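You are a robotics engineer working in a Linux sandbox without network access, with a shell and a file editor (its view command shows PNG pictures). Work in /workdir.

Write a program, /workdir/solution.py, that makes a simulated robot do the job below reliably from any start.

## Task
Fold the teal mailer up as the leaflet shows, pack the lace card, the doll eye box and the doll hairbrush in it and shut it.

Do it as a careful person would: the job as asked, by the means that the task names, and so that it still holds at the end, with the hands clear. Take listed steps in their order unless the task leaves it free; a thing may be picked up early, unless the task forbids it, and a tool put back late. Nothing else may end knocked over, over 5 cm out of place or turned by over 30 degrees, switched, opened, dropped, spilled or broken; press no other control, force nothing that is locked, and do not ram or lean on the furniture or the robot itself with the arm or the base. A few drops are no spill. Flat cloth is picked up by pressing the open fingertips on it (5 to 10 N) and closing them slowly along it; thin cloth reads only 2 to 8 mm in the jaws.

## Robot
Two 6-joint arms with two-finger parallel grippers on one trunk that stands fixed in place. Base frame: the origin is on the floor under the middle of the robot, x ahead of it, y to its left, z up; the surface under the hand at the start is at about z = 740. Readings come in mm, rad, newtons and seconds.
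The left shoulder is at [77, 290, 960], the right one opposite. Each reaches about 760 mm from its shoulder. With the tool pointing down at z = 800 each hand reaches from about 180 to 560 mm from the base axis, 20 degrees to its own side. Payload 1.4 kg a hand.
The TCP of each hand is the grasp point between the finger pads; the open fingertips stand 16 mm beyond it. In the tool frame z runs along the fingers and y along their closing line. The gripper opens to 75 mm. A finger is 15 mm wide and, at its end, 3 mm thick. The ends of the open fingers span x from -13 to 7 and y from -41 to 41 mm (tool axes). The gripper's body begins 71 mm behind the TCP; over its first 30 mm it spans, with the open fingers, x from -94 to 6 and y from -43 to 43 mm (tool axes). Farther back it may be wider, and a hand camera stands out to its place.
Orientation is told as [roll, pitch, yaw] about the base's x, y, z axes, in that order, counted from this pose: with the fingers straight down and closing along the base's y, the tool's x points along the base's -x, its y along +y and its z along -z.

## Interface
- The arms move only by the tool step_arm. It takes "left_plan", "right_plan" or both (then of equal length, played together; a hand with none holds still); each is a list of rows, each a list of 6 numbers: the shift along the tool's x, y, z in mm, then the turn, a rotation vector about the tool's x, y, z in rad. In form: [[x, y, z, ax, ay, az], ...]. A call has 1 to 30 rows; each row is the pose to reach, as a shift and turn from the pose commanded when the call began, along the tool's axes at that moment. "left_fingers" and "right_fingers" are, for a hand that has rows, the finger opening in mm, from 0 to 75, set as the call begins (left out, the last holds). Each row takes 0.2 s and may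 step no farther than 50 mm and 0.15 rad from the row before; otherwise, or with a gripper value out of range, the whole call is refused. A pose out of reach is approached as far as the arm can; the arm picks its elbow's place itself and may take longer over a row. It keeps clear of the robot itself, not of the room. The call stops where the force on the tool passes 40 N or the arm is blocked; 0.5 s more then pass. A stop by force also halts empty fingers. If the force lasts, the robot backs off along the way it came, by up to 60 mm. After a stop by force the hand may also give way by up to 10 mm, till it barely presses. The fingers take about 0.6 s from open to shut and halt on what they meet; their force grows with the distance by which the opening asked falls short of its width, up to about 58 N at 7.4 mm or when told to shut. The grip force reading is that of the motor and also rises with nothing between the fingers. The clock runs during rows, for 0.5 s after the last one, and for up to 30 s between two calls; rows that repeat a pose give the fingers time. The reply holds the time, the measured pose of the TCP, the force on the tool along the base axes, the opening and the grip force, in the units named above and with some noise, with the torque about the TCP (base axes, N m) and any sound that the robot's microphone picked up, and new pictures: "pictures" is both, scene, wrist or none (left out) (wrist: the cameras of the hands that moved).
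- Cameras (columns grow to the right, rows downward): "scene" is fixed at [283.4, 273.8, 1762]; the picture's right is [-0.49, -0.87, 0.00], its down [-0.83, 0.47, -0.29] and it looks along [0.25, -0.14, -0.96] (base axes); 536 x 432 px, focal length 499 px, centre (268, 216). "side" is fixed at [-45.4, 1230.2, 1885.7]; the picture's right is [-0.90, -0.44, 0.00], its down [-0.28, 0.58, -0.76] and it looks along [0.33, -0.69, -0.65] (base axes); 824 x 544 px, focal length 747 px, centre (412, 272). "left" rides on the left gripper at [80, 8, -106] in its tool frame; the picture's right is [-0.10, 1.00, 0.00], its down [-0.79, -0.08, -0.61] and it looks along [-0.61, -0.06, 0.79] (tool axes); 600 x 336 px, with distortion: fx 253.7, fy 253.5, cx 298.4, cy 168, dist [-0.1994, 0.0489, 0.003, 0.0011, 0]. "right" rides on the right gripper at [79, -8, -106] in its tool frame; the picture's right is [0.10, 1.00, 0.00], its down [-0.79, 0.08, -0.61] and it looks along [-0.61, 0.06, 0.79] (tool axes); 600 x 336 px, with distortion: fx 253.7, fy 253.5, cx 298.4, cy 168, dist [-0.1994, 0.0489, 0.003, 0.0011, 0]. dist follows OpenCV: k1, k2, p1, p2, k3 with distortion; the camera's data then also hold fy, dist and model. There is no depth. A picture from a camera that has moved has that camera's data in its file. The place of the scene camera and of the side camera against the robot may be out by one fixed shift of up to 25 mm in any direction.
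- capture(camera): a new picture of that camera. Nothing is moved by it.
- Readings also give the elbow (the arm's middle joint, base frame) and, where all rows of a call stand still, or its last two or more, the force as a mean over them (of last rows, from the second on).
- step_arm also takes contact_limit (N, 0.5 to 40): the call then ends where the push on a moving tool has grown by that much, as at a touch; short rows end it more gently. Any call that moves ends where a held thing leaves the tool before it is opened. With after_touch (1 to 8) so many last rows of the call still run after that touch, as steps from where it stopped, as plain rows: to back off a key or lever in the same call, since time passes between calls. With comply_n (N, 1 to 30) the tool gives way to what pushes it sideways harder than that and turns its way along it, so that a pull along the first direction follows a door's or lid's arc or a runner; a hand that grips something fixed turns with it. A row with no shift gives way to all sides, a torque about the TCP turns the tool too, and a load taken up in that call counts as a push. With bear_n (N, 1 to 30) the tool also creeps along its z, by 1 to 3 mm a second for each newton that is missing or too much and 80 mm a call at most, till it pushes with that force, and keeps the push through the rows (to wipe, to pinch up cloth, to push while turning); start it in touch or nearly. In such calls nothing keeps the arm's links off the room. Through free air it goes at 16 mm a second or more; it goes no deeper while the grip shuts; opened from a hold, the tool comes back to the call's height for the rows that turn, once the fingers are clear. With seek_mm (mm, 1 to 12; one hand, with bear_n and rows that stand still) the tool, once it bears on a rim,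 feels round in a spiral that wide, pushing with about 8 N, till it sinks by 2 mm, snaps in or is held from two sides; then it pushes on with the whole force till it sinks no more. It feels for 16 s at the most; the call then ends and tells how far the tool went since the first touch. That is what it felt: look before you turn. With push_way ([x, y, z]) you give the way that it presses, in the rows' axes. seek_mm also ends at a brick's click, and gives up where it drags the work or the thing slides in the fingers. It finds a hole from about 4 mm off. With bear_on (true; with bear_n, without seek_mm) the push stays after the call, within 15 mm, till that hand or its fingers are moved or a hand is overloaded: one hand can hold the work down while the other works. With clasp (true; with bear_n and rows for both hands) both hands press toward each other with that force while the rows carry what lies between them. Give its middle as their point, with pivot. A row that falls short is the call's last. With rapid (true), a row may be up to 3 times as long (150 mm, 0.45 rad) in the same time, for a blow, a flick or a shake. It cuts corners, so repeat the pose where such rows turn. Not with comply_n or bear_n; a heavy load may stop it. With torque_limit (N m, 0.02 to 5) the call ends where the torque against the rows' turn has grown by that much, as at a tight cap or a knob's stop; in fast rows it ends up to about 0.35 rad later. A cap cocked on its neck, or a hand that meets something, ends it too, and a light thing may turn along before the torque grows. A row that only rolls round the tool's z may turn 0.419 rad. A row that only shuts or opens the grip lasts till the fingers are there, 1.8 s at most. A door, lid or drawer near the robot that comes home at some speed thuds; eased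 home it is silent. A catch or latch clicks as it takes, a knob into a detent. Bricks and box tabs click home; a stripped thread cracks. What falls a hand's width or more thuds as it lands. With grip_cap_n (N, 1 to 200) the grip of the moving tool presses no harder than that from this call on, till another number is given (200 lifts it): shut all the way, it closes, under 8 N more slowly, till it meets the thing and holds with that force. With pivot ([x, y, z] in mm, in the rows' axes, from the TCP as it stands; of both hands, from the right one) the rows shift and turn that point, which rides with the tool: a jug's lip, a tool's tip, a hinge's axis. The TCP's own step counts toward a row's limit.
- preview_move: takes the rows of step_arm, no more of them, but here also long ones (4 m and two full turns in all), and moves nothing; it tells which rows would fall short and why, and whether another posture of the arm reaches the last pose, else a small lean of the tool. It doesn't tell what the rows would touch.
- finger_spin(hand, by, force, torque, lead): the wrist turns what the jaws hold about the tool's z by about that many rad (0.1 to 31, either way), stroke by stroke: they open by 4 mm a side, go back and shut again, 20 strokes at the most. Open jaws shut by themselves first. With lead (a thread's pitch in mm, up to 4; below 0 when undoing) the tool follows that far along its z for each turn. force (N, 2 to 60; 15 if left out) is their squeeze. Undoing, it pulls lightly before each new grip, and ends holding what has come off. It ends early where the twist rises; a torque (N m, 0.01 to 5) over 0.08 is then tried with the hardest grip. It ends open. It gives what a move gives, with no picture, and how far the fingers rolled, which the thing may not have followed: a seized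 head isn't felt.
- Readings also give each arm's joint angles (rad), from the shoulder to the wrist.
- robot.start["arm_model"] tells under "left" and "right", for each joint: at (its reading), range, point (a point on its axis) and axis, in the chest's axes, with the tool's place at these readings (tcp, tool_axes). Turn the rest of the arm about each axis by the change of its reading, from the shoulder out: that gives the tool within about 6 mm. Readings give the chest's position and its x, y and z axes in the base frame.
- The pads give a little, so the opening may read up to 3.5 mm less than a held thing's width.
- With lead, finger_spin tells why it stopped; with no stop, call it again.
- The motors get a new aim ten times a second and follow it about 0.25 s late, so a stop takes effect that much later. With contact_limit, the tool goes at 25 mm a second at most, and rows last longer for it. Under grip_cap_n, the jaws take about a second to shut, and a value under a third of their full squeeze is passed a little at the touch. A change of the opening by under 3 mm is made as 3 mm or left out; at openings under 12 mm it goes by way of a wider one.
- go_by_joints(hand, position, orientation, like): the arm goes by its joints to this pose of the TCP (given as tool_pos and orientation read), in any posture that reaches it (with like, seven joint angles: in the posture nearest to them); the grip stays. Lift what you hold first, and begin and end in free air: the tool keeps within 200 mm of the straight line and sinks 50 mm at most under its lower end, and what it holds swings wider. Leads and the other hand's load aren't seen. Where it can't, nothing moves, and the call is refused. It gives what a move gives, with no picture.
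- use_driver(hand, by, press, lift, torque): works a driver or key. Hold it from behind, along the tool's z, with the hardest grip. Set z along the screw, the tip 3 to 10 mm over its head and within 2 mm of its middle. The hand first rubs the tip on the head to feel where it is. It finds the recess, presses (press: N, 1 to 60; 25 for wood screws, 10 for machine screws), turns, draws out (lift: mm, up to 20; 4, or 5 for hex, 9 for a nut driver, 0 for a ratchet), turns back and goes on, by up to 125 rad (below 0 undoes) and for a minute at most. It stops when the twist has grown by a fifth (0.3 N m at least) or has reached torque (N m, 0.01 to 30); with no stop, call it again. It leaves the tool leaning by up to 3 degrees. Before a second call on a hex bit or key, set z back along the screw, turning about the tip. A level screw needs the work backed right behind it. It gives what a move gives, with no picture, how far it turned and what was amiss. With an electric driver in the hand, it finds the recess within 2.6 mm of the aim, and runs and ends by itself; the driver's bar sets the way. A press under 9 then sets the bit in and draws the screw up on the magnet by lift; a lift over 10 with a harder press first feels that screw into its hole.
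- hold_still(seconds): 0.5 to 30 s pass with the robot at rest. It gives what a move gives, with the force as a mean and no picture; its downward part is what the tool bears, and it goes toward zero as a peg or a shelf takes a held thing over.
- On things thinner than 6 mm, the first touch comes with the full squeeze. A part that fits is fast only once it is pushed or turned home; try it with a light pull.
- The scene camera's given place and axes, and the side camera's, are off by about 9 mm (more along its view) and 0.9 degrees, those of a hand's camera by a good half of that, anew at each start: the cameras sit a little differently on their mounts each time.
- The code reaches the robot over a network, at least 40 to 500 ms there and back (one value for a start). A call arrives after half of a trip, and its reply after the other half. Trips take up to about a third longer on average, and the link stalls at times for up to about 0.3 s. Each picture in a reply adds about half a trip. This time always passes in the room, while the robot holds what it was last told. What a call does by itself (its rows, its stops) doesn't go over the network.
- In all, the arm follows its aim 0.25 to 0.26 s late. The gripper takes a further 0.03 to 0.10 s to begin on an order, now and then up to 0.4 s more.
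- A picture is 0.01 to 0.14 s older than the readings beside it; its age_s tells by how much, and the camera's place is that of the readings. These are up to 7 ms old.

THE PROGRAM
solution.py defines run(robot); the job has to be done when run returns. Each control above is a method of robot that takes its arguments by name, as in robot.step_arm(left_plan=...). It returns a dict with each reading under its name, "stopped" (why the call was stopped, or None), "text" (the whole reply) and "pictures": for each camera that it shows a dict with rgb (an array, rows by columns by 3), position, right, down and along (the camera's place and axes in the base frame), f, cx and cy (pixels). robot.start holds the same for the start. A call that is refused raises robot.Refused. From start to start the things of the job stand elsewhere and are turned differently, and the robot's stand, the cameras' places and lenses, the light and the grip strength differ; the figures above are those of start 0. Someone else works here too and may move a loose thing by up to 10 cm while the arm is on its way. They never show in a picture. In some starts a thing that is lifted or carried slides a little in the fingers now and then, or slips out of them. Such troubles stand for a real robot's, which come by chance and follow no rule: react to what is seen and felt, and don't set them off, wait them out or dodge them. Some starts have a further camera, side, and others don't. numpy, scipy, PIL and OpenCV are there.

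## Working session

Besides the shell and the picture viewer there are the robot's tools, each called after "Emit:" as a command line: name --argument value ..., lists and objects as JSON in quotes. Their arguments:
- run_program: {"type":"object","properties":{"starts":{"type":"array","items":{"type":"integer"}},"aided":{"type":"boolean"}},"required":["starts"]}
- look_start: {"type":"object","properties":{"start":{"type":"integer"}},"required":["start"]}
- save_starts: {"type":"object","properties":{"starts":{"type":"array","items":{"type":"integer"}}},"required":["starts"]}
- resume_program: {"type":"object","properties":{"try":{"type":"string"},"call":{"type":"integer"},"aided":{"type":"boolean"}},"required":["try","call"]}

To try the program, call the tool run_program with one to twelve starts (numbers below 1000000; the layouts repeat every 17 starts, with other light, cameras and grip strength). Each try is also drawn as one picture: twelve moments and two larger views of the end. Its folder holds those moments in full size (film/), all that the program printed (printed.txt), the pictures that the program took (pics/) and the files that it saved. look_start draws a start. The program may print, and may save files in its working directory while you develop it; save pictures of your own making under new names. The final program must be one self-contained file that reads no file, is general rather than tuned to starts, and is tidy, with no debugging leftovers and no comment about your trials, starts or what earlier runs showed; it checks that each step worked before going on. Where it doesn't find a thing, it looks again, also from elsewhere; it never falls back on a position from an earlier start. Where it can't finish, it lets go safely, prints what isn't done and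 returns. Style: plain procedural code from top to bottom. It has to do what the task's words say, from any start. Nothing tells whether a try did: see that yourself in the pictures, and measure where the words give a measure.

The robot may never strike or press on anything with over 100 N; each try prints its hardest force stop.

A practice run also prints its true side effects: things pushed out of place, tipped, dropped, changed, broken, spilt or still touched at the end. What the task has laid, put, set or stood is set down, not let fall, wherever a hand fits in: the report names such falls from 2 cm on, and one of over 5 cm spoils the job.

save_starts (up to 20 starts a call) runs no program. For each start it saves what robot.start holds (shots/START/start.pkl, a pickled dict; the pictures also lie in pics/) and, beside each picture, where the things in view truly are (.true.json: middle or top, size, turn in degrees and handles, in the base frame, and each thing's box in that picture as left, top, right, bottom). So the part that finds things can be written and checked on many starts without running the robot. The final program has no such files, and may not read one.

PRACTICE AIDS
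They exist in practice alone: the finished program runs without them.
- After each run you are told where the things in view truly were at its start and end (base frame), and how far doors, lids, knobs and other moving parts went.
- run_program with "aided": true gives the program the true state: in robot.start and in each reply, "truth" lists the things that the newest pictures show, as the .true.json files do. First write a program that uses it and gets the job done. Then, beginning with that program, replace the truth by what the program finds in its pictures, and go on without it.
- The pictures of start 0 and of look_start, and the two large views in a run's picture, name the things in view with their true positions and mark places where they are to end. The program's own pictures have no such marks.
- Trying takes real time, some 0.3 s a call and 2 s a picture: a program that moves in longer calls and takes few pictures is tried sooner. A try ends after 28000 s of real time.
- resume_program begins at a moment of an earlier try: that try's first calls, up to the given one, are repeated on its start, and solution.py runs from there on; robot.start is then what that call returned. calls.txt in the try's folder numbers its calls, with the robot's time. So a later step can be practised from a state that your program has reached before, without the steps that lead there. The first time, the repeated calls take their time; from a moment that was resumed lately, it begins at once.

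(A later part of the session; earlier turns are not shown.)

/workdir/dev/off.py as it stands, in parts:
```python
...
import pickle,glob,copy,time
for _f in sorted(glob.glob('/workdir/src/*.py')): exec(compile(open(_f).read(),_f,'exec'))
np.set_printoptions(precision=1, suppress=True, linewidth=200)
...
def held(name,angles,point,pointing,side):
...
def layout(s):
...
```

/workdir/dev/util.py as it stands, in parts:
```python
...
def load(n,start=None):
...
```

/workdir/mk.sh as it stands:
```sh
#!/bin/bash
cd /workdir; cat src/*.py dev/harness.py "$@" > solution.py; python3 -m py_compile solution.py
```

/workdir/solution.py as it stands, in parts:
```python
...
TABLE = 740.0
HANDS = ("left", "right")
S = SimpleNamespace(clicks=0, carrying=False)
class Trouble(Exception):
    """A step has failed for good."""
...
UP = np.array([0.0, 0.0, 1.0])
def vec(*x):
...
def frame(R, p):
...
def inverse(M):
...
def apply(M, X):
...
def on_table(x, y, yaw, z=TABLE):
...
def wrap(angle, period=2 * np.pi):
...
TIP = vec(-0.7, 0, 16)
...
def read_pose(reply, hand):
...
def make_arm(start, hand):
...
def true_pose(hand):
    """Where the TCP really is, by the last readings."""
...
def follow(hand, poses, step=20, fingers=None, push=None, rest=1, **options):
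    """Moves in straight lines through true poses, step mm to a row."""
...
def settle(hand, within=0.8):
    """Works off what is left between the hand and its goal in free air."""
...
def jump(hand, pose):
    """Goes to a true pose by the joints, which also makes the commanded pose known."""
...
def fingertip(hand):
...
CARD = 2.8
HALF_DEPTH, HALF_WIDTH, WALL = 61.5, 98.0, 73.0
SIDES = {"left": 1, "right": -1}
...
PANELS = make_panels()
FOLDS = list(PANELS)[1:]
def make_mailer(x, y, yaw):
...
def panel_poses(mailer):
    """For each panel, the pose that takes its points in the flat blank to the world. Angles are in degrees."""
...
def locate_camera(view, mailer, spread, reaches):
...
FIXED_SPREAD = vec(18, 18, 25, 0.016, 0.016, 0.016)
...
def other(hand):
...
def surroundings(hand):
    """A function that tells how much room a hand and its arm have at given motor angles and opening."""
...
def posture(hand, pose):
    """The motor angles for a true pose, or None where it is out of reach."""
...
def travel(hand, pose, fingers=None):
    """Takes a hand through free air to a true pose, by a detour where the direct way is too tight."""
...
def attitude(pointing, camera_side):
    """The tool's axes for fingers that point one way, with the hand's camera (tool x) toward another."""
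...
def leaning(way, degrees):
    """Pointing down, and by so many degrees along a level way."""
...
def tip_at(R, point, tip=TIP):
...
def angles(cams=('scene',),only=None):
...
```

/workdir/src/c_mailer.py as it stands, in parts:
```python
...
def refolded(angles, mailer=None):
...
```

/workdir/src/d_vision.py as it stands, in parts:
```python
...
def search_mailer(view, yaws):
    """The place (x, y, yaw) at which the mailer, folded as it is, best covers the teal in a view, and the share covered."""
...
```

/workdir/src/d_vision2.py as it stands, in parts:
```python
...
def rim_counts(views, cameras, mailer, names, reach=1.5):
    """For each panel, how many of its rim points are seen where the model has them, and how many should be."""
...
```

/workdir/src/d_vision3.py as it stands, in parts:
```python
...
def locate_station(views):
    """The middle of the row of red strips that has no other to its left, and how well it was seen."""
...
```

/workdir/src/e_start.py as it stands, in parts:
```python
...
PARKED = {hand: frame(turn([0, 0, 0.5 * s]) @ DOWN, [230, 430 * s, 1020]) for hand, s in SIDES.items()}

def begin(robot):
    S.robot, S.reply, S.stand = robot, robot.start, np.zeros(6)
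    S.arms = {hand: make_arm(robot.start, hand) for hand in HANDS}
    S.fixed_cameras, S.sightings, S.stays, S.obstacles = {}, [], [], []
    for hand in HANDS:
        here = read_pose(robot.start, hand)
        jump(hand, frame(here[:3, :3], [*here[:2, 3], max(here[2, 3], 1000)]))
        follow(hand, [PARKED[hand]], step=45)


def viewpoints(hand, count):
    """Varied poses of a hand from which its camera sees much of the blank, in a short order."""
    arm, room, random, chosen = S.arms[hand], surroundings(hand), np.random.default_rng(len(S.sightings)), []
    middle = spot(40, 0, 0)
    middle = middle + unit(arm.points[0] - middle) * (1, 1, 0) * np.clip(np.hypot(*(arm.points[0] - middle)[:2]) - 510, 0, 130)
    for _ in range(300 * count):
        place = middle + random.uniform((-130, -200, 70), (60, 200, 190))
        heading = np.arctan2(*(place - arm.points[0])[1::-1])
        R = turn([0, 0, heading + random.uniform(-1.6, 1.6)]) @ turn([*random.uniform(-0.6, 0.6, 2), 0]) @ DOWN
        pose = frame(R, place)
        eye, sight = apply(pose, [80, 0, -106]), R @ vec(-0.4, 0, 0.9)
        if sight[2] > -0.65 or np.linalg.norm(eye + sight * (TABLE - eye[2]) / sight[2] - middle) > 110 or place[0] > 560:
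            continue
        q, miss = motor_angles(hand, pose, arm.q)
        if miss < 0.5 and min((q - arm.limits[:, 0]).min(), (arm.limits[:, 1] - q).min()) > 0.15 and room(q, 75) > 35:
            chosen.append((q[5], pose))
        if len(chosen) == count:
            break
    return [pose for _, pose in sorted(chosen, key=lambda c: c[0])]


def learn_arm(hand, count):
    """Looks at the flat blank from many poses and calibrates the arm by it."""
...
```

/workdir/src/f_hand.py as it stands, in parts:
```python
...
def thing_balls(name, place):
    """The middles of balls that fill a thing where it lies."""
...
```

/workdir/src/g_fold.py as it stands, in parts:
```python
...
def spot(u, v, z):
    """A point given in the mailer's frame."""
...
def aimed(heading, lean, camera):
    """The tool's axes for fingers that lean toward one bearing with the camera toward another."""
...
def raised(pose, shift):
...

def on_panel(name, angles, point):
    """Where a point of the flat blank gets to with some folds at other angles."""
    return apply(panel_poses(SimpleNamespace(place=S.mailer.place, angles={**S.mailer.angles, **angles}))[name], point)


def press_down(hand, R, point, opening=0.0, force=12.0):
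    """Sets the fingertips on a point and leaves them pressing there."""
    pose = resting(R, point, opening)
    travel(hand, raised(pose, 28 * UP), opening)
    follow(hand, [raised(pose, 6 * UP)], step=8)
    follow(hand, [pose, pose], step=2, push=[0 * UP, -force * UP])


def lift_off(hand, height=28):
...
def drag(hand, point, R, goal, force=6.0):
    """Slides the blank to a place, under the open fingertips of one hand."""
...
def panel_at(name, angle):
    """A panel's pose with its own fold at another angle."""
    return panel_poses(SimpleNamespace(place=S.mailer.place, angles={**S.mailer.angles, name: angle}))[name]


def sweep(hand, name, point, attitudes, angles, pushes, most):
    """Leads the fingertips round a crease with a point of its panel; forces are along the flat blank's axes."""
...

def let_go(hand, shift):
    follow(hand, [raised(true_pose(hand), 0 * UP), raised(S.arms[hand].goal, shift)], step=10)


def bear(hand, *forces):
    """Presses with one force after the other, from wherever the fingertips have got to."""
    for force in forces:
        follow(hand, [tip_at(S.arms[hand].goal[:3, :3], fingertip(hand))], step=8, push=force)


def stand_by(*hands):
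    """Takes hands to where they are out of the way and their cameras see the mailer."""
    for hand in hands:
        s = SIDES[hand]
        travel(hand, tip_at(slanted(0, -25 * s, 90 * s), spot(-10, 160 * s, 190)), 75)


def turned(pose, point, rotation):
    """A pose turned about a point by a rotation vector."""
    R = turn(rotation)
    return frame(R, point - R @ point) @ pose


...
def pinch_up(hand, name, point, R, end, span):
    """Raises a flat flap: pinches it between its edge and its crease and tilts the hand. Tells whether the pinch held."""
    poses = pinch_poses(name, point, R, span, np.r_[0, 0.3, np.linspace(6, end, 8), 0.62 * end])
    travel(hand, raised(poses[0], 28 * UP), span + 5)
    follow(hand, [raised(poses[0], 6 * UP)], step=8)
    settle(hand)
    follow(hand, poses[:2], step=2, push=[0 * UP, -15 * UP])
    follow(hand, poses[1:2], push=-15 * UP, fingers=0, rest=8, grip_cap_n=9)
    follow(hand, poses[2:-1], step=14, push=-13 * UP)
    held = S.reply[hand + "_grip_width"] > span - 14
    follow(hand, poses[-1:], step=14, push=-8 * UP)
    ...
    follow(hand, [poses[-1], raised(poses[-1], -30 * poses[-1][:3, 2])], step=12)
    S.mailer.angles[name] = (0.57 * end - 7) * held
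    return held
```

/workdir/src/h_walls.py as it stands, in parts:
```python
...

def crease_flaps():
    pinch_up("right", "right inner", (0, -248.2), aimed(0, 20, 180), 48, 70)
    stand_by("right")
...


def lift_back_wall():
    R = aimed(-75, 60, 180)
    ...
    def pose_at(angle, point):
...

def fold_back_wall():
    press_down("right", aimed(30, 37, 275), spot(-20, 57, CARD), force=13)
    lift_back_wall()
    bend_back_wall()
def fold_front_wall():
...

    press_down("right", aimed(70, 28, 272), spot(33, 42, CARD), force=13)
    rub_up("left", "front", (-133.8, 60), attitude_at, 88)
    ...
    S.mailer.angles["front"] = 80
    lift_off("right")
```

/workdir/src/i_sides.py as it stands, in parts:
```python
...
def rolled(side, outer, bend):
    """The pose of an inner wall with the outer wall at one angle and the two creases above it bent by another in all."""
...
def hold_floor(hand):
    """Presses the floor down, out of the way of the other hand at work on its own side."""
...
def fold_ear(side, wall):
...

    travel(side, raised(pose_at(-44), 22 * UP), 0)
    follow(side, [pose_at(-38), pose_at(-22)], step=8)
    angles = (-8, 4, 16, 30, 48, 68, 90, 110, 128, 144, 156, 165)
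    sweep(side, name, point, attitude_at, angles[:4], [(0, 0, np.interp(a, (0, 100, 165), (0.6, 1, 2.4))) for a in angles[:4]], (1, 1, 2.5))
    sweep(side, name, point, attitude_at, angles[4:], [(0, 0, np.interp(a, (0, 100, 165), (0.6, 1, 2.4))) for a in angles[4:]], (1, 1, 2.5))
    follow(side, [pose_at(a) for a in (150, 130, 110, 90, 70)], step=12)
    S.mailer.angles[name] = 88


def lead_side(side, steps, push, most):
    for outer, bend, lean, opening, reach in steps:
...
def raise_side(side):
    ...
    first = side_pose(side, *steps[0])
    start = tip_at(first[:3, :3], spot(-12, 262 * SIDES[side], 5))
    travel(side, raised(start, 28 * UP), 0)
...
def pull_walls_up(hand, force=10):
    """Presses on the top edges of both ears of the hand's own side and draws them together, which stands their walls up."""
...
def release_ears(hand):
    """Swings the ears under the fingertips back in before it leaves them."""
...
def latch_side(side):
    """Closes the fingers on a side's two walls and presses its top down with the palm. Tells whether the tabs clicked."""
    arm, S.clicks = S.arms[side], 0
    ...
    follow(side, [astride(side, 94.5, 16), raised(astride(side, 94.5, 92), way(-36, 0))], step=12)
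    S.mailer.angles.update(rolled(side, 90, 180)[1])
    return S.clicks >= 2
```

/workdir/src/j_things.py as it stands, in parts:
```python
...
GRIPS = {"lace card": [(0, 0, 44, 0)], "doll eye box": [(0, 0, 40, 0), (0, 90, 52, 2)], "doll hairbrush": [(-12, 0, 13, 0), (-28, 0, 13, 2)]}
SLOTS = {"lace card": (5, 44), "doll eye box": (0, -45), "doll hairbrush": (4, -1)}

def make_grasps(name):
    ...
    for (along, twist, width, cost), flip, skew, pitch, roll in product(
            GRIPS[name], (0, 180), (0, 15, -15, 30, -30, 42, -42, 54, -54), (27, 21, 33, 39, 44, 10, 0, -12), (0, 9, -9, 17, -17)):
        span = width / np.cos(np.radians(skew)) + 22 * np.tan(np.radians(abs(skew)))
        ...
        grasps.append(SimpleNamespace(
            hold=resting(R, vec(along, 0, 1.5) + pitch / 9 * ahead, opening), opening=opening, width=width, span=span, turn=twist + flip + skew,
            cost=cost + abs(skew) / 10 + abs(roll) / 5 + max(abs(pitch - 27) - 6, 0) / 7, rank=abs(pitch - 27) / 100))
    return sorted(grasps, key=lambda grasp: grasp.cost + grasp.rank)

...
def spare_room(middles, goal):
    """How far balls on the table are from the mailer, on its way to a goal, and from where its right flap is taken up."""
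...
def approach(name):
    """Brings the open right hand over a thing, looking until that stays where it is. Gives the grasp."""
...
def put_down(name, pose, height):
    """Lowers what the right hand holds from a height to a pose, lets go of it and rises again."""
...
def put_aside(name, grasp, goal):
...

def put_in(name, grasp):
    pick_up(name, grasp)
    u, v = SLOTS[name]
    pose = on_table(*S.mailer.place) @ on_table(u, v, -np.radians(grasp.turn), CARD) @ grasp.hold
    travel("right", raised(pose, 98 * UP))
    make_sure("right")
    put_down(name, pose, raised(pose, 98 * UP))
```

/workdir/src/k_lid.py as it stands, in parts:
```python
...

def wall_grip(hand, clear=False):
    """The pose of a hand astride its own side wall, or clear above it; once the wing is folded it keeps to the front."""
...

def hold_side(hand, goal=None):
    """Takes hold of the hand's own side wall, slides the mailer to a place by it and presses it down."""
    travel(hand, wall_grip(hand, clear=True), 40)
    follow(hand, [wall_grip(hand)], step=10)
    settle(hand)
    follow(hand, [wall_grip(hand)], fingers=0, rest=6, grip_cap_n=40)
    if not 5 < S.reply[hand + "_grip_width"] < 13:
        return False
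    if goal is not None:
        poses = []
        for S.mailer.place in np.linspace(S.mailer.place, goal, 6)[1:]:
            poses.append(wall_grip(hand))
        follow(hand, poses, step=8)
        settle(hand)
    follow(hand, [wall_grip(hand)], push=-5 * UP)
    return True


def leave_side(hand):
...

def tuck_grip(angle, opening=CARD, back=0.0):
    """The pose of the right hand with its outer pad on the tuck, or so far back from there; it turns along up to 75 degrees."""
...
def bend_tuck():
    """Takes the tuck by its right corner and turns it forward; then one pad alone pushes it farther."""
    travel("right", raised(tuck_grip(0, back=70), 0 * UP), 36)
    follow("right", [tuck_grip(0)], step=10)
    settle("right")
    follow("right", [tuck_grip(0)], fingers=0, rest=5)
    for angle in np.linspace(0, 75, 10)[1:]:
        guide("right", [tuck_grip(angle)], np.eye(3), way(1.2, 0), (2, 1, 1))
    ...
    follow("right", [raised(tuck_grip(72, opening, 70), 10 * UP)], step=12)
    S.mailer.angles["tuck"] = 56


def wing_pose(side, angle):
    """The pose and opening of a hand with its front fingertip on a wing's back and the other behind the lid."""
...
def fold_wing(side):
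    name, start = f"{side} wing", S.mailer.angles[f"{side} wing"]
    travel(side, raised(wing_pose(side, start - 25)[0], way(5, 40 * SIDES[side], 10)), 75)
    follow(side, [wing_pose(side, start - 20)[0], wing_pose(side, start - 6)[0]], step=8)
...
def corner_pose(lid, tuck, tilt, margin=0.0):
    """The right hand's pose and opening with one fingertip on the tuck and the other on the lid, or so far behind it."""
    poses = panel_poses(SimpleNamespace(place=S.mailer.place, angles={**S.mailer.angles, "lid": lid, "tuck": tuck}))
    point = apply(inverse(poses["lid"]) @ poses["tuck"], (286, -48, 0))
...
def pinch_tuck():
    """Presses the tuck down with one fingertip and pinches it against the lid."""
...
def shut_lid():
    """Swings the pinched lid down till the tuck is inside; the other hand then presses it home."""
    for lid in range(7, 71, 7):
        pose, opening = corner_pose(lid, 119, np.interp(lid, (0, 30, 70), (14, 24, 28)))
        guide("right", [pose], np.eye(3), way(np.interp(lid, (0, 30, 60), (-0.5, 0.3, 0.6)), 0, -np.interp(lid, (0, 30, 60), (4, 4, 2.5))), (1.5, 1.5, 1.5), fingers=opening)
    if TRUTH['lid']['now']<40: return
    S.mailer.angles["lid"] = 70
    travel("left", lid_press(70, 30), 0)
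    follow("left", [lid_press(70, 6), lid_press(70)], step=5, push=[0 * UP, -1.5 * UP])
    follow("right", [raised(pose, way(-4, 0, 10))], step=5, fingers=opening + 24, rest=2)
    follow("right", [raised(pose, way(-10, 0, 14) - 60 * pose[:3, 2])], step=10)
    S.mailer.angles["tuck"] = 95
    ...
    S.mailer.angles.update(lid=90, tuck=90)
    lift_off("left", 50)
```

```bash
cd /workdir; python3 - <<'E'
def sub(f,a,b):
    s=open(f).read(); assert s.count(a)==1,(f,a,s.count(a)); open(f,'w').write(s.replace(a,b))
def cut(f,a,b,new=''):
    s=open(f).read(); i=s.index(a); j=s.index(b,i) if b else len(s); open(f,'w').write(s[:i]+new+s[j:])
f='src/j_things.py'
sub(f,'(27, 21, 33, 39, 44, 10, 0, -12)','(29, 22, 36, 40, 44, 10, 0, -12)')
sub(f,'''turn=twist + flip + skew,
            cost=cost + abs(skew) / 10 + abs(roll) / 5 + max(abs(pitch - 27) - 6, 0) / 7, rank=abs(pitch - 27) / 100))
    return sorted(grasps, key=lambda grasp: grasp.cost + grasp.rank)''','''pitch=pitch,
            turn=twist + flip + skew, cost=cost + abs(skew) / 10 + abs(roll) / 5 + max(abs(pitch - 29) - 7, 0) / 7))
    return sorted(grasps, key=lambda grasp: (grasp.cost, abs(grasp.pitch - 29)))''')
cut(f,'def put_in',None,'''def put_in(name, grasp):
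    """Sets a thing in its slot, with the hand leaning clear of the lid and of the nearer side wall."""
    pick_up(name, grasp)
    u, v = SLOTS[name]
    tilt = np.radians([v / 11, grasp.pitch - 29, 0])
    slot = frame(turn(tilt), (u, v, CARD + abs(tilt[:2]) @ SIZES[name][::-1] / 2))
    pose = on_table(*S.mailer.place) @ slot @ on_table(0, 0, -np.radians(grasp.turn), 0) @ grasp.hold
    travel("right", raised(pose, 98 * UP))
    make_sure("right")
    put_down(name, pose, raised(pose, 98 * UP))


def clear_way(goal):
    """Puts aside the things that lie where the blank is to be slid and worked on."""
    for _ in range(9):
        in_way = [name for name, place in S.things.items() if spare_room(thing_balls(name, place), goal).min() < 9]
        if not in_way:
            return
        name = min(in_way, key=lambda n: S.things[n][0])
        try:
            put_aside(name, approach(name), goal)
        except Trouble as trouble:
            back_off(trouble)
        find_things(LOOKS, look())
    raise Trouble("the things could not be put aside")


def is_packed(name):
    u, v, _ = apply(inverse(on_table(*S.mailer.place)), (*S.things[name][:2], TABLE))
    return abs(u) < HALF_DEPTH and abs(v) < HALF_WIDTH


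def pack(name):
    for _ in range(8):
        try:
            slide_box(PACKING_PLACE)
            grasp = approach(name)
            if grasp.cost == 0:
                put_in(name, grasp)
            else:
                put_aside(name, grasp, S.mailer.place)
        except Trouble as trouble:
            back_off(trouble)
        find_things([name], look())
        if is_packed(name):
            S.packed.append(name)
            del S.things[name]
            return
    raise Trouble(f"the {name} is not packed")


''')
sub(f,'SLOTS = {"lace card": (5, 44)','PACKING_PLACE = vec(385, 72, 0)\nSLOTS = {"lace card": (5, 44)')
f='src/g_fold.py'
cut(f,'def stand_by','def turned')
cut(f,'def let_go','def bear(')
cut(f,'def on_panel','def press_down')
sub(f,'''    travel(hand, raised(pose, 28 * UP), opening)
''','''    travel(hand, raised(pose, 28 * UP), opening)
    make_sure(hand)
''')
sub(f,'''    travel(hand, raised(poses[0], 28 * UP), span + 5)
''','''    travel(hand, raised(poses[0], 28 * UP), span + 5)
    make_sure(hand)
''')
sub(f,'''tilts the hand. Tells whether the pinch held."""''','''tilts the hand."""''')
sub(f,'''    S.mailer.angles[name] = (0.57 * end - 7) * held
    return held
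''','''    S.mailer.angles[name] = (0.57 * end - 7) * held


''')
sub(f,'''    return panel_poses(SimpleNamespace(place=S.mailer.place, angles={**S.mailer.angles, name: angle}))[name]''','''    return panel_poses(refolded({name: angle}))[name]''')
sub('src/i_sides.py','panel_poses(SimpleNamespace(place=S.mailer.place, angles={**S.mailer.angles, **angles}))','panel_poses(refolded(angles))')
sub('src/k_lid.py','panel_poses(SimpleNamespace(place=S.mailer.place, angles={**S.mailer.angles, "lid": lid, "tuck": tuck}))','panel_poses(refolded({"lid": lid, "tuck": tuck}))')
f='src/h_walls.py'
cut(f,'def crease_flaps','def lift_back_wall','''def slide_blank(goal, within):
    """Slides the mailer, with its side walls still down, till it is within so many mm of a place."""
    for _ in range(7):
        miss = S.mailer.place - goal
        if np.hypot(*miss[:2]) < within and abs(miss[2]) < within / 200:
            return
        clear_way(goal)
        if S.mailer.angles["front"] > 35:
            drag("left", spot(0, 0, CARD), aimed(0, 27, 180), goal, 12)
        elif S.mailer.angles["back"] > 20:
            drag("left", spot(-12, 0, CARD), aimed(0, 10, 90), goal, 12)
        else:
            drag("left", spot(45, 40, CARD), aimed(0, 0, 180), goal, 12)
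        look()
    raise Trouble("the blank would not slide to its place")


def flat_place():
    return vec(min(379, S.station[0] - 57), 113, 0)


WALLS_PLACE = vec(389, 116, 0)
# The flaps that are creased first, so that a finger gets under them: hand, point of the edge, lean, camera, tilt, span.
CREASES = {"right inner": ("right", (0, -248.2), 20, 180, 48, 70), "front": ("left", (-133.8, 50), 0, 90, 42, 70),
           "left inner": ("left", (0, 248.2), 0, 180, 55, 70), "left wing": ("left", (205, 149.9), 35, 180, 60, 64)}


def crease(name):
    hand, point, lean, camera, tilt, span = CREASES[name]
    slide_blank(flat_place(), 9)
    pinch_up(hand, name, point, aimed(0, lean, camera), tilt, span)


''')
sub(f,'''def fold_back_wall():
''','''def fold_back_wall():
    slide_blank(flat_place(), 9)
''')
sub(f,'''    press_down("right", aimed(70, 28, 272)''','''    slide_blank(WALLS_PLACE, 7)
    press_down("right", aimed(70, 28, 272)''')
sub(f,'''    lift_off("right")
''','''    lift_off("right")


''')
f='src/i_sides.py'
sub(f,'''    travel(side, raised(pose_at(-44), 22 * UP), 0)
''','''    slide_blank(WALLS_PLACE, 10)
    hold_floor(other(side))
    travel(side, raised(pose_at(-44), 22 * UP), 0)
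''')
sub(f,'''    sweep(side, name, point, attitude_at, angles[:4], [(0, 0, np.interp(a, (0, 100, 165), (0.6, 1, 2.4))) for a in angles[:4]], (1, 1, 2.5))
    sweep(side, name, point, attitude_at, angles[4:], [(0, 0, np.interp(a, (0, 100, 165), (0.6, 1, 2.4))) for a in angles[4:]], (1, 1, 2.5))
''','''    sweep(side, name, point, attitude_at, angles, [(0, 0, np.interp(a, (0, 100, 165), (0.6, 1, 2.4))) for a in angles], (1, 1, 2.5))
''')
sub(f,'''    S.mailer.angles[name] = 88
''','''    S.mailer.angles[name] = 88
    lift_off(other(side))
''')
sub(f,'spot(-12, 262 * SIDES[side], 5))','spot(-12, (187 + 70.2 * np.cos(np.radians(steps[0][1]))) * SIDES[side], 5))')
sub(f,''' with the palm. Tells whether the tabs clicked."""''',''' with the palm till the tabs click."""''')
sub(f,'''    S.mailer.angles.update(rolled(side, 90, 180)[1])
    return S.clicks >= 2
''','''    S.mailer.angles.update(rolled(side, *((90, 180) if S.clicks else (50, 75)))[1])


def fold_side(side):
    slide_blank(WALLS_PLACE, 11)
    hold_floor(other(side))
    raise_side(side)
    if side == "left":
        lift_off("right")
        pull_walls_up("right")
        latch_side(side)
        release_ears("right")
    else:
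        latch_side(side)
        lift_off("left", 90)


''')
f='src/k_lid.py'
sub(f,'''def wall_grip(''','''LID_PLACE = vec(395, 85, np.radians(-6))


def wall_grip(''')
sub(f,'''def hold_side(hand, goal=None):''','''def hold_side(hand, goal):''')
sub(f,'''    travel(hand, wall_grip(hand, clear=True), 40)
''','''    travel(hand, wall_grip(hand, clear=True), 40)
    make_sure(hand)
''')
sub(f,'''        return False
    if goal is not None:
        poses = []
        for S.mailer.place in np.linspace(S.mailer.place, goal, 6)[1:]:
            poses.append(wall_grip(hand))
        follow(hand, poses, step=8)
        settle(hand)
    follow(hand, [wall_grip(hand)], push=-5 * UP)
    return True
''','''        raise Trouble(f"the {hand} fingers did not close on the side wall")
    poses = []
    for S.mailer.place in np.linspace(S.mailer.place, goal, 6)[1:]:
        poses.append(wall_grip(hand))
    follow(hand, poses, step=8)
    settle(hand)
    follow(hand, [wall_grip(hand)], push=-5 * UP)
''')
sub(f,'''def tuck_grip(''','''def slide_box(goal):
    if np.hypot(*(S.mailer.place - goal)[:2]) > 12 or abs(S.mailer.place[2] - goal[2]) > 0.08:
        hand = "right" if S.mailer.place[1] < 130 else "left"
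        hold_side(hand, goal)
        leave_side(hand)
        look()


def hold_for_lid(hand):
    """Holds the mailer by a side wall where both hands reach its lid, and checks that with the free hand's camera."""
    hold_side(hand, LID_PLACE)
    look(hands=[other(hand)])


def tuck_grip(''')
sub(f,'''    travel("right", raised(tuck_grip(0, back=70), 0 * UP), 36)
    follow("right", [tuck_grip(0)], step=10)
    settle("right")
    follow("right", [tuck_grip(0)], fingers=0, rest=5)
    for angle in np.linspace(0, 75, 10)[1:]:''','''    hold_for_lid("left")
    start = S.mailer.angles["tuck"]
    travel("right", tuck_grip(start, back=70), 36)
    follow("right", [tuck_grip(start)], step=10)
    settle("right")
    follow("right", [tuck_grip(start)], fingers=0, rest=5)
    for angle in np.linspace(start, 75, 10)[1:]:''')
sub(f,'''    S.mailer.angles["tuck"] = 56
''','''    S.mailer.angles["tuck"] = 56
    stand_by("right")
    leave_side("left")
''')
sub(f,'''    name, start = f"{side} wing", S.mailer.angles[f"{side} wing"]
''','''    hold_for_lid(other(side))
    name, start = f"{side} wing", S.mailer.angles[f"{side} wing"]
''')
sub(f,'''    S.mailer.angles[name] = 88
''','''    S.mailer.angles[name] = 88
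    stand_by(side)
    leave_side(other(side))
''')
sub(f,'''    for lid in range(7, 71, 7):''','''    hold_for_lid("left")
    pinch_tuck()
    leave_side("left")
    stand_by("left")
    for lid in range(7, 71, 7):''')
sub(f,'''    if TRUTH['lid']['now']<40: return
    S.mailer.angles["lid"] = 70
''','''    S.mailer.angles["lid"] = 70
    look(["lid"], ["left"])
    if S.mailer.angles["lid"] < 50:
        raise Trouble("the lid slipped from the fingers")
''')
sub(f,'''    lift_off("left", 50)
''','''    lift_off("left", 50)


''')
cut('src/e_start.py','def begin','def viewpoints','''def begin(robot):
    S.robot, S.reply, S.stand, S.clicks = robot, robot.start, np.zeros(6), 0
    S.arms = {hand: make_arm(robot.start, hand) for hand in HANDS}
    S.fixed_cameras, S.sightings, S.stays, S.obstacles, S.things, S.packed = {}, [], [], [], {}, []
    S.mailer = make_mailer(400, 150, 0)
    for hand in HANDS:
        here = read_pose(robot.start, hand)
        jump(hand, frame(here[:3, :3], [*here[:2, 3], max(here[2, 3], 1000)]))
        follow(hand, [PARKED[hand]], step=45)


def view_from(hand, x, y, camera, lean=-8):
    """A picture from high over the table, with the camera toward a bearing (degrees from x)."""
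    toward = turn([0, 0, np.radians(camera)])[:, 0]
    travel(hand, tip_at(attitude(leaning(-toward, lean), toward), (x, y, TABLE + 250)), 0)
    call("hold_still", seconds=0.5)
    return take_view(hand)


def find_blank():
    """Finds the flat blank roughly: with the scene camera, or else with the left hand's."""
    for lookout in (None, (370, 330, 90), (370, 180, 90)):
        place, fit = search_mailer(view_from("left", *lookout) if lookout else take_view("scene"), np.radians(np.arange(-60, 61, 3)))
        if fit > 0.6:
            S.mailer.place = place
            return S.stays.append(place)
    raise Trouble("the blank was not found")


''')
s=open('src/e_start.py').read()
open('src/e_start.py','w').write(s+'''

def get_ready():
    """Calibrates both arms and the scene camera on the flat blank, then finds the furniture and the things."""
    for hand in HANDS:
        for _ in range(3):
            if sum(s.hand == hand for s in S.sightings) < 9:
                if not S.sightings or S.sightings[-1].hand == hand or S.lost:
                    find_blank()
                learn_arm(hand, 12)
    view = take_view("scene")
    S.fixed_cameras["scene"] = view.camera = locate_camera(view, S.mailer, FIXED_SPREAD, (30, 20, 12, 6, 3, 3))[0]
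    views = [view] + [view_from("right", *lookout) for lookout in LOOKOUTS[:2]]
    S.station, fit = locate_station(views)
    if fit < 0.3:
        raise Trouble("the other work on the table was not made out")
    S.obstacles = [(vec(low) + (*S.station, TABLE), vec(high) + (*S.station, TABLE), skin) for low, high, skin in FURNITURE]
    find_things(LOOKS, views)


''')
sub('src/e_start.py','''                if not S.sightings or S.sightings[-1].hand == hand or S.lost:
''','''                if not S.sightings or S.sightings[-1].hand == hand:
''')
E
cat > src/f_look.py <<'E'
# ---------------------------------------------------------------- looking

LOOKOUTS = [(420, -150, -90), (400, -340, -90), (330, -120, 180), (480, -100, 200)]


def stand_by(*hands):
    """Takes hands to where they are out of the way and their cameras see the mailer."""
    for hand in hands:
        s, room = SIDES[hand], surroundings(hand)
        for share, camera in product((0, 0.3, 0.6, 1), (70, 95)):
            toward = turn([0, 0, np.radians(camera * s)])[:, 0]
            point = (1 - share) * (S.mailer.place[:2] + (-40, 160 * s)) + share * vec(300, 260 * s)
            pose = tip_at(attitude(leaning((0, -s, 0), 10), toward), (*point, TABLE + 230))
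            q = posture(hand, pose)
            if q is not None and room(q, 0) > 28:
                break
        travel(hand, pose, 0)


def look(changed=(), hands=HANDS):
    """Reads the mailer's place and folds, of which some may have changed; searches for it if need be. Gives the views."""
    for _ in range(2):
        stand_by(*hands)
        call("hold_still", seconds=0.5)
        views, known = [take_view(name) for name in (*hands, "scene")], S.mailer
        results = [(read_mailer(views, changed), S.mailer)]
        for view in views[::-1]:
            if results[-1][0] > 0.8:
                break
            S.mailer = refolded({}, known)
            S.mailer.place = search_mailer(view, known.place[2] + np.radians(np.arange(-45, 46, 3)))[0]
            results.append((read_mailer(views, changed), S.mailer))
        share, S.mailer = max(results, key=lambda result: result[0])
        if share > 0.7:
            return views
        changed = FOLDS
    raise Trouble("the mailer could not be made out")


def make_sure(hand):
    """Checks from close by that the mailer is still where it was last seen."""
    view = take_view(hand)
    found, expected = rim_counts([view], [view.camera], S.mailer, PANELS, 6)
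    if found.sum() < 0.45 * expected.sum() - 10:
        raise Trouble("the mailer is not where it was")


def find_things(names, views=()):
    """Finds things in these views, or else from one lookout after the other."""
    missing, lookouts = list(names), list(LOOKOUTS)
    while missing:
        for name in list(missing):
            fits = [locate_thing(view, name, vec(S.station[0] + 30, -160), 310) for view in views]
            fit, place = max(fits, key=lambda result: result[0], default=(0, None))
            if fit > SURE:
                S.things[name] = place
                missing.remove(name)
        if missing and not lookouts:
            raise Trouble(f"the {missing[0]} was not found")
        if missing:
            views = [view_from("right", *lookouts.pop(0))]


def back_off(trouble):
    """Ends whatever the hands were doing: they stop pressing, let go and withdraw."""
    print("Trying again:", trouble)
    for hand, arm in S.arms.items():
        arm.goal, arm.push, arm.extra, arm.contact = true_pose(hand), np.zeros(3), np.zeros(3), TIP
        width = S.reply[hand + "_grip_width"]
        if len(arm.load) and width > 5:
            continue
        arm.load = np.zeros((0, 3))
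        if fingertip(hand)[2] < TABLE + 215:
            try:
                follow(hand, [arm.goal], fingers=min(width + 20 * (width > arm.opening + 1), 75), rest=3, grip_cap_n=200)
                follow(hand, [raised(arm.goal, 25 * UP - 25 * arm.goal[:3, 2])], step=10)
            except Trouble:
                arm.goal = true_pose(hand)


E
cat > src/l_run.py <<'E'
# ---------------------------------------------------------------- the job

def fold(names, least, step, *arguments):
    """Repeats a step till the pictures show these folds at so many degrees or more."""
    for tries_left in range(4, -1, -1):
        if min(S.mailer.angles[name] for name in names) >= least:
            return
        if not tries_left:
            raise Trouble(f"the mailer's {names[0]} would not fold")
        try:
            step(*arguments)
        except Trouble as trouble:
            back_off(trouble)
        look(names)


def do_job():
    for name in CREASES:
        fold([name], 11, crease, name)
    fold(["back"], 66, fold_back_wall)
    fold(["front"], 66, fold_front_wall)
    for side, wall in product(("right", "left"), ("front", "back")):
        fold([f"{side} {wall} ear"], 72, fold_ear, side, wall)
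    for side in HANDS:
        fold([f"{side} outer"], 80, fold_side, side)
    for name in LOOKS:
        if name not in S.packed:
            pack(name)
    for side in HANDS:
        fold([f"{side} wing"], 82, fold_wing, side)
    fold(["tuck"], 50, bend_tuck)
    fold(["lid"], 84, shut_lid)


def run(robot):
    begin(robot)
    try:
        get_ready()
        do_job()
    except Trouble as trouble:
        back_off(trouble)
        print("Not finished:", trouble)
E
cat > dev/harness.py <<'E'
# ---- development harness (not part of the final program)
import pickle, os, time, json, copy, traceback
np.set_printoptions(precision=1, suppress=True, linewidth=200)
LOG=[]; NCALL=[0]; TRUTH={}; VIEWS=[]; DEBUG=set(); STOP=[None]
I=lambda x:' '.join(f'{v:.0f}' for v in x)
def tname(k): return k.replace(' wall top',' top').replace(' wall','').replace('lid wing','wing').replace('tuck flap','tuck')
short=lambda k:''.join(w[0].upper() for w in k.split()[:-1])+k.split()[-1]
_call=call
def call(name,**a):
    r=_call(name,**a); NCALL[0]+=1
    for t in r.get('truth',[]): TRUTH[tname(t['name'].replace('teal mailer ',''))]=dict(t,n=NCALL[0])
    if r.get('stopped') and 'left the tool' not in r['stopped']: print('STOPPED',NCALL[0],r['stopped'])
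    for l in r['text'].split('\n'):
        if 'out of reach' in l: print('  REACH',NCALL[0],l[:6],l[55:160])
        if any(w in l.lower() for w in('sound','click','thud','heard')): print('  SOUND',NCALL[0],l)
    LOG.append(dict(n=NCALL[0],name=name,r={k:v for k,v in r.items() if k!='pictures'},true={h:true_pose(h) for h in HANDS},q={h:S.arms[h].q.copy() for h in HANDS},aim={h:S.arms[h].aim.copy() for h in HANDS},goal={h:getattr(S.arms[h],'goal',None) for h in HANDS}))
    return r
_take=take_view
def take_view(name):
    v=_take(name); v.n=NCALL[0]; v.truth={k:t for k,t in TRUTH.items() if t['n']==NCALL[0]}
    w=copy.copy(v); del w.teal,w.bright,w.tint,w.free; w.mailer=copy.deepcopy(S.mailer); w.hands={h:true_pose(h) for h in HANDS}; w.qs={h:S.arms[h].q.copy() for h in HANDS}; w.openings={h:S.reply[h+'_grip_width'] for h in HANDS}; VIEWS.append(w); return v
def checkpoint():
    call('hold_still',seconds=0.5)
    pickle.dump({k:v for k,v in vars(S).items() if k!='robot'},open(f'ck_{NCALL[0]}.pkl','wb')); return NCALL[0]
def restore(robot):
    import glob
    for f in sorted(glob.glob('/workdir/runs/*/ck_[0-9]*.pkl'),reverse=True):
        if os.path.basename(f)!='ck_%d.pkl'%RESUME[1] or not os.path.basename(os.path.dirname(f)).startswith('%03d_'%RESUME[0]): continue
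        vars(S).update(pickle.load(open(f,'rb'))); S.robot=robot; NCALL[0]=RESUME[1]
        if abs(robot.start['time_s']-S.reply['time_s'])>.3: print('TIME MISMATCH',robot.start['time_s'],S.reply['time_s'])
        return
    raise SystemExit('no checkpoint')
def dump(): pickle.dump(dict(log=LOG,views=VIEWS,S={k:v for k,v in vars(S).items() if k!='robot'}),open('log.pkl','wb'))
def note(label,cams=('scene',),only=None):
    n0=NCALL[0]; [take_view(c) for c in cams]
    m=TRUTH.get('teal mailer',{}); A={k:t['now'] for k,t in TRUTH.items() if 'now' in t and t['n']>n0 and k in FOLDS}
    print(f"  {label} [{NCALL[0]}] {I(m.get('centre',[]))} y{m.get('yaw',0)+90:.0f} t{m.get('tilt')}",' '.join(f"{short(k)}={a:.0f}" for k,a in sorted(A.items()) if abs(a)>1.5 and (not only or any(o in k for o in only))))
def here(h): return apply(inverse(on_table(*S.mailer.place)),fingertip(h))
def rep(h,s,c=('side',),only=None): note(f'{s} push {I(S.arms[h].push)}|tip {I(here(h))}|lag {I(apply(S.arms[h].goal,TIP)-fingertip(h))}|w{S.reply[h+"_grip_width"]:.0f}',c,only)
SHARE=[]; _read=read_mailer
def read_mailer(*a,**k): r=_read(*a,**k); SHARE.append(r); return r
_look=look; LAST={}
def look(changed=(),hands=HANDS):
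    n0=NCALL[0]; SHARE.clear(); who=traceback.extract_stack(limit=2)[0].name
    try: views=_look(changed,hands)
    finally:
        m=TRUTH.get('teal mailer'); A=S.mailer.angles; p=S.mailer.place
        T={k:t['now'] for k,t in TRUTH.items() if 'now' in t and t['n']>n0 and k in FOLDS}
        off=f" off {I(p[:2]-m['centre'][:2]+vec(3.5,-4))} {np.degrees(p[2])-90-m['yaw']:.0f}"+(f" TILT{m['tilt']}" if m.get('tilt') else '') if m and m['n']>n0 else ''
        show=[k for k in FOLDS if k in changed or abs(A[k]-T.get(k,A[k]))>5 or abs(A[k]-LAST.get(k,0))>6]; LAST.update(A)
        print(f"{who[:9]} t{S.reply['time_s']:.0f} ({I(p[:2])} {np.degrees(p[2]):.0f}){off} s"+','.join('%.0f'%(100*s) for s in SHARE),' '.join(f"{short(k)}={A[k]:.0f}"+(f"/{T[k]:.0f}" if k in T else '') for k in show),end=' ')
    print('ck',checkpoint() if len(hands)==2 else '-')
    if STOP[0] and STOP[0](): raise SystemExit
    return views
_sure=make_sure
def make_sure(hand):
    view=take_view(hand); f,e=rim_counts([view],[view.camera],S.mailer,PANELS,6)
    if f.sum()<.75*e.sum(): print('  sure',NCALL[0],f.sum(),e.sum())
    if f.sum()<0.45*e.sum()-10: raise Trouble("the mailer is not where it was")
_locate=locate_thing; FITS=[]
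def locate_thing(view,name,middle,reach):
    f,p=_locate(view,name,middle,reach); t=TRUTH.get(name); FITS.append(f"{name[-4:]}:{view.name[0]}{100*f:.0f}"+(f"({I(p[:2]-t['centre'][:2])} {wrap(np.degrees(p[2])-t['yaw'],360 if 'brush' in name else 180):.0f})" if t else '')); return f,p
def flush(label):
    print(' ',label,*FITS); FITS.clear()
_find=find_things
def find_things(*a,**k):
    try: _find(*a,**k)
    finally: flush('find')
_pick=pick_up
def pick_up(name,grasp):
    try: _pick(name,grasp)
    finally: flush(f"pick[{NCALL[0]}] c{grasp.cost:.1f} p{grasp.pitch} t{grasp.turn} w{S.reply['right_grip_width']:.0f}")
_back=back_off
def back_off(trouble):
    print('  at',NCALL[0],[f.name for f in traceback.extract_tb(trouble.__traceback__)][1:],end=' '); _back(trouble)
_ready=get_ready
def get_ready():
    _ready(); print('ready',len(S.sightings),'station',I(S.station),'ck',checkpoint())
_run=run; RESUME=None
def run(robot):
    t=time.time()
    try:
        if RESUME: restore(robot); main()
        else: _run(robot)
    except SystemExit: pass
    except Trouble as e: print('TROUBLE',e)
    finally: dump(); print('real',round(time.time()-t),'cpu',round(time.process_time()),'sim',S.reply['time_s'])
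def main(): do_job()
E
echo "STOP[0]=lambda: S.mailer.angles['back']>60" > dev/x.py; ./mk.sh dev/x.py; python3 -m pyflakes solution.py 2>/dev/null | head; grep -n "scan_fold\|^def do_job" solution.py | head -3
```

```text
699:def scan_fold(views, cameras, name):
716:            scan_fold(views, cameras, name)
1894:def do_job():
```

Emit:
run_program --starts '[14]' --aided true

```text
start 14: the program ran to its end; ended at 119 s after 80 calls; force stops 0; side effects: none; picture: runs/060_start14/film.png
truly, at the start (base frame, mm): teal mailer middle [334.0, 241.0, 741.0], turned -64.0 degrees; lace card middle [502.0, -90.0, 748.0], turned -128.0 degrees; teal mailer inside top [338.0, 243.0, 743.0], turned -64.0 degrees; doll eye box middle [297.0, -42.0, 748.0], turned 153.0 degrees; doll hairbrush middle [609.0, 21.0, 748.0], turned -164.0 degrees; pinned hair strip middle [285.0, -496.0, 756.0], turned 0.0 degrees; pinned hair strip middle [341.0, -496.0, 756.0], turned 0.0 degrees; teal mailer front wall middle [247.0, 198.0, 741.0], turned to 0.0 degrees (shut 90.0, open 0.0); pinned hair strip middle [397.0, -496.0, 756.0], turned 0.0 degrees; teal mailer back wall middle [422.0, 285.0, 741.0], turned to -0.0 degrees (shut 90.0, open 0.0); teal mailer right outer wall middle [394.0, 120.0, 741.0], turned to -0.0 degrees (shut 90.0, open 0.0); teal mailer right front ear middle [302.0, 89.0, 741.0], turned to -0.0 degrees (shut 90.0, open 0.0); teal mailer left outer wall middle [275.0, 363.0, 741.0], turned to 0.0 degrees (shut 90.0, open 0.0); teal mailer left front ear middle [193.0, 309.0, 741.0], turned to -0.0 degrees (shut 90.0, open 0.0); pinned hair strip middle [453.0, -496.0, 756.0], turned 0.0 degrees; teal mailer right back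 ear middle [475.0, 174.0, 741.0], turned to 0.0 degrees (shut 90.0, open 0.0)
truly, at the end (base frame, mm): teal mailer middle [334.0, 241.0, 741.0], turned -64.0 degrees; lace card middle [502.0, -90.0, 748.0], turned -128.0 degrees; teal mailer inside top [338.0, 243.0, 743.0], turned -64.0 degrees; doll eye box middle [297.0, -42.0, 748.0], turned 153.0 degrees; doll hairbrush middle [609.0, 21.0, 748.0], turned -164.0 degrees; pinned hair strip middle [285.0, -496.0, 756.0], turned 0.0 degrees; teal mailer left inner wall middle [240.0, 434.0, 741.0], turned to 0.0 degrees (shut 90.0, open 0.0); teal mailer left wall top middle [257.0, 398.0, 741.0], turned to 0.0 degrees (shut 90.0, open 0.0); pinned hair strip middle [341.0, -496.0, 756.0], turned 0.0 degrees; teal mailer left outer wall middle [275.0, 363.0, 741.0], turned to 0.0 degrees (shut 90.0, open 0.0); teal mailer left front ear middle [193.0, 309.0, 741.0], turned to -0.0 degrees (shut 90.0, open 0.0); pinned hair strip middle [397.0, -496.0, 756.0], turned 0.0 degrees; teal mailer left back ear middle [367.0, 394.0, 741.0], turned to 0.0 degrees (shut 90.0, open 0.0); pinned hair strip middle [285.0, -208.0, 756.0], turned -180.0 degrees; pinned hair strip middle [453.0, -496.0, 756.0], turned 0.0 degrees; pinned hair strip middle [341.0, -208.0, 756.0], turned -180.0 degrees
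truly, parts that move: teal mailer front wall turns from 90 (shut) to 0 (open) degrees: 0 at the start, 0 to 0 on the way, 0 at the end; teal mailer back wall turns from 90 (shut) to 0 (open) degrees: -0 at the start, -0 to -0 on the way, -0 at the end; teal mailer right outer wall turns from 90 (shut) to 0 (open) degrees: -0 at the start, -0 to -0 on the way, -0 at the end; teal mailer right front ear turns from 90 (shut) to 0 (open) degrees: -0 at the start, -0 to -0 on the way, -0 at the end; teal mailer left outer wall turns from 90 (shut) to 0 (open) degrees: 0 at the start, 0 to 0 on the way, 0 at the end; teal mailer left front ear turns from 90 (shut) to 0 (open) degrees: -0 at the start, -0 to -0 on the way, -0 at the end; teal mailer right back ear turns from 90 (shut) to 0 (open) degrees: 0 at the start, 0 to 0 on the way, 0 at the end; teal mailer left inner wall turns from 90 (shut) to 0 (open) degrees: 0 at the start, 0 to 0 on the way, 0 at the end
  at 80 ['get_ready', 'get_ready', 'view_from', 'travel'] Trying again: the right hand cannot reach [ 420. -148. 1006.]
Not finished: the right hand cannot reach [ 420. -148. 1006.]
real 51 cpu 7 sim 117.8
```

```bash
cd /workdir; cat > tmp/t6.py <<'E'
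exec(open('/workdir/dev/off.py').read())
layout(14); S.things={}
def hmax(hand,x,y,camera,lean):
    toward = turn([0, 0, np.radians(camera)])[:, 0]
    for z in range(300,100,-10):
        if posture(hand,tip_at(attitude(leaning(-toward, lean), toward), (x, y, TABLE + z))) is not None: return z
for a in [(420,-150,-90),(400,-340,-90),(420,-150,90),(400,-340,90),(330,-120,180),(480,-100,200)]: print(a,[(l,hmax('right',*a,l)) for l in (-15,-8,0,10,20)])
for a in [(370,330,90),(370,180,90),(340,270,70)]: print(a,[(l,hmax('left',*a,l)) for l in (-15,-8,0,10,20)])
for a in [(340,-50,-70),(340,-50,-95)]: print(a,[(l,hmax('right',*a,l)) for l in (-15,-8,0,10,20)])
E
python3 tmp/t6.py
```

```text
(420, -150, -90) [(-15, 190), (-8, 210), (0, 230), (10, 260), (20, 270)]
(400, -340, -90) [(-15, 270), (-8, 270), (0, 260), (10, 260), (20, 240)]
(420, -150, 90) [(-15, 280), (-8, 270), (0, 250), (10, 230), (20, 190)]
(400, -340, 90) [(-15, 250), (-8, 260), (0, 260), (10, 270), (20, 270)]
(330, -120, 180) [(-15, 190), (-8, 220), (0, 260), (10, 300), (20, 300)]
(480, -100, 200) [(-15, None), (-8, None), (0, 120), (10, 210), (20, 280)]
(370, 330, 90) [(-15, 280), (-8, 270), (0, 270), (10, 260), (20, 250)]
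(370, 180, 90) [(-15, 230), (-8, 250), (0, 260), (10, 280), (20, 290)]
(340, 270, 70) [(-15, 290), (-8, 280), (0, 270), (10, 260), (20, 240)]
(340, -50, -70) [(-15, 210), (-8, 220), (0, 240), (10, 260), (20, 280)]
(340, -50, -95) [(-15, 160), (-8, 200), (0, 230), (10, 280), (20, 300)]
```

```bash
cd /workdir; cat > dev/ed.py <<'E'
def sub(f,a,b):
    f='/workdir/src/'+f+'.py'; s=open(f).read(); assert s.count(a)==1,(f,a,s.count(a)); open(f,'w').write(s.replace(a,b))
def cut(f,a,b,new=''):
    f='/workdir/src/'+f+'.py'; s=open(f).read(); i=s.index(a); j=s.index(b,i) if b else len(s); open(f,'w').write(s[:i]+new+s[j:])
E
python3 - <<'E'
exec(open('/workdir/dev/ed.py').read())
cut('e_start','def view_from','def viewpoints','''def find_blank():
    """Finds the flat blank roughly: with the scene camera, or else with the left hand's."""
    for lookout in (None, (370, 330, 90, 0), (370, 180, 90, 0)):
        for view in views_from("left", [lookout]) if lookout else [take_view("scene")]:
            place, fit = search_mailer(view, np.radians(np.arange(-60, 61, 3)))
            if fit > 0.6:
                S.mailer.place = place
                S.stays.append(place)
                return
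    raise Trouble("the blank was not found")


''')
sub('e_start','[view] + [view_from("right", *lookout) for lookout in LOOKOUTS[:2]]','[view] + views_from("right", LOOKOUTS[:3])')
sub('f_look','''LOOKOUTS = [(420, -150, -90), (400, -340, -90), (330, -120, 180), (480, -100, 200)]
''','''# Where the right hand looks down on the table from: x, y, its camera's bearing and its lean away from that.
LOOKOUTS = [(410, -10, 90, -5), (420, -170, 90, -5), (400, -340, -90, -5), (330, -120, 180, 0), (450, -150, 200, 15)]


def high_pose(x, y, camera, lean, height):
    toward = turn([0, 0, np.radians(camera)])[:, 0]
    return tip_at(attitude(leaning(-toward, lean), toward), (x, y, TABLE + height))


def has_room(hand, pose):
    q = posture(hand, pose)
    return q is not None and surroundings(hand)(q, 0) > 28


def views_from(hand, lookouts):
    views = []
    for pose in [high_pose(*lookout, 210) for lookout in lookouts]:
        if has_room(hand, pose):
            travel(hand, pose, 0)
            call("hold_still", seconds=0.5)
            views.append(take_view(hand))
    return views
''')
cut('f_look','''        s, room = SIDES''','def look','''        s = SIDES[hand]
        points = np.linspace(S.mailer.place[:2] + (-40, 160 * s), (300, 260 * s), 4)
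        poses = [high_pose(*point, camera * s, 10, 230) for point in points for camera in (70, 95)]
        travel(hand, next((pose for pose in poses if has_room(hand, pose)), PARKED[hand]), 0)


''')
sub('f_look','views = [view_from("right", *lookouts.pop(0))]','views = views_from("right", [lookouts.pop(0)])')
E
./mk.sh dev/x.py
```

```text
(no output)
```

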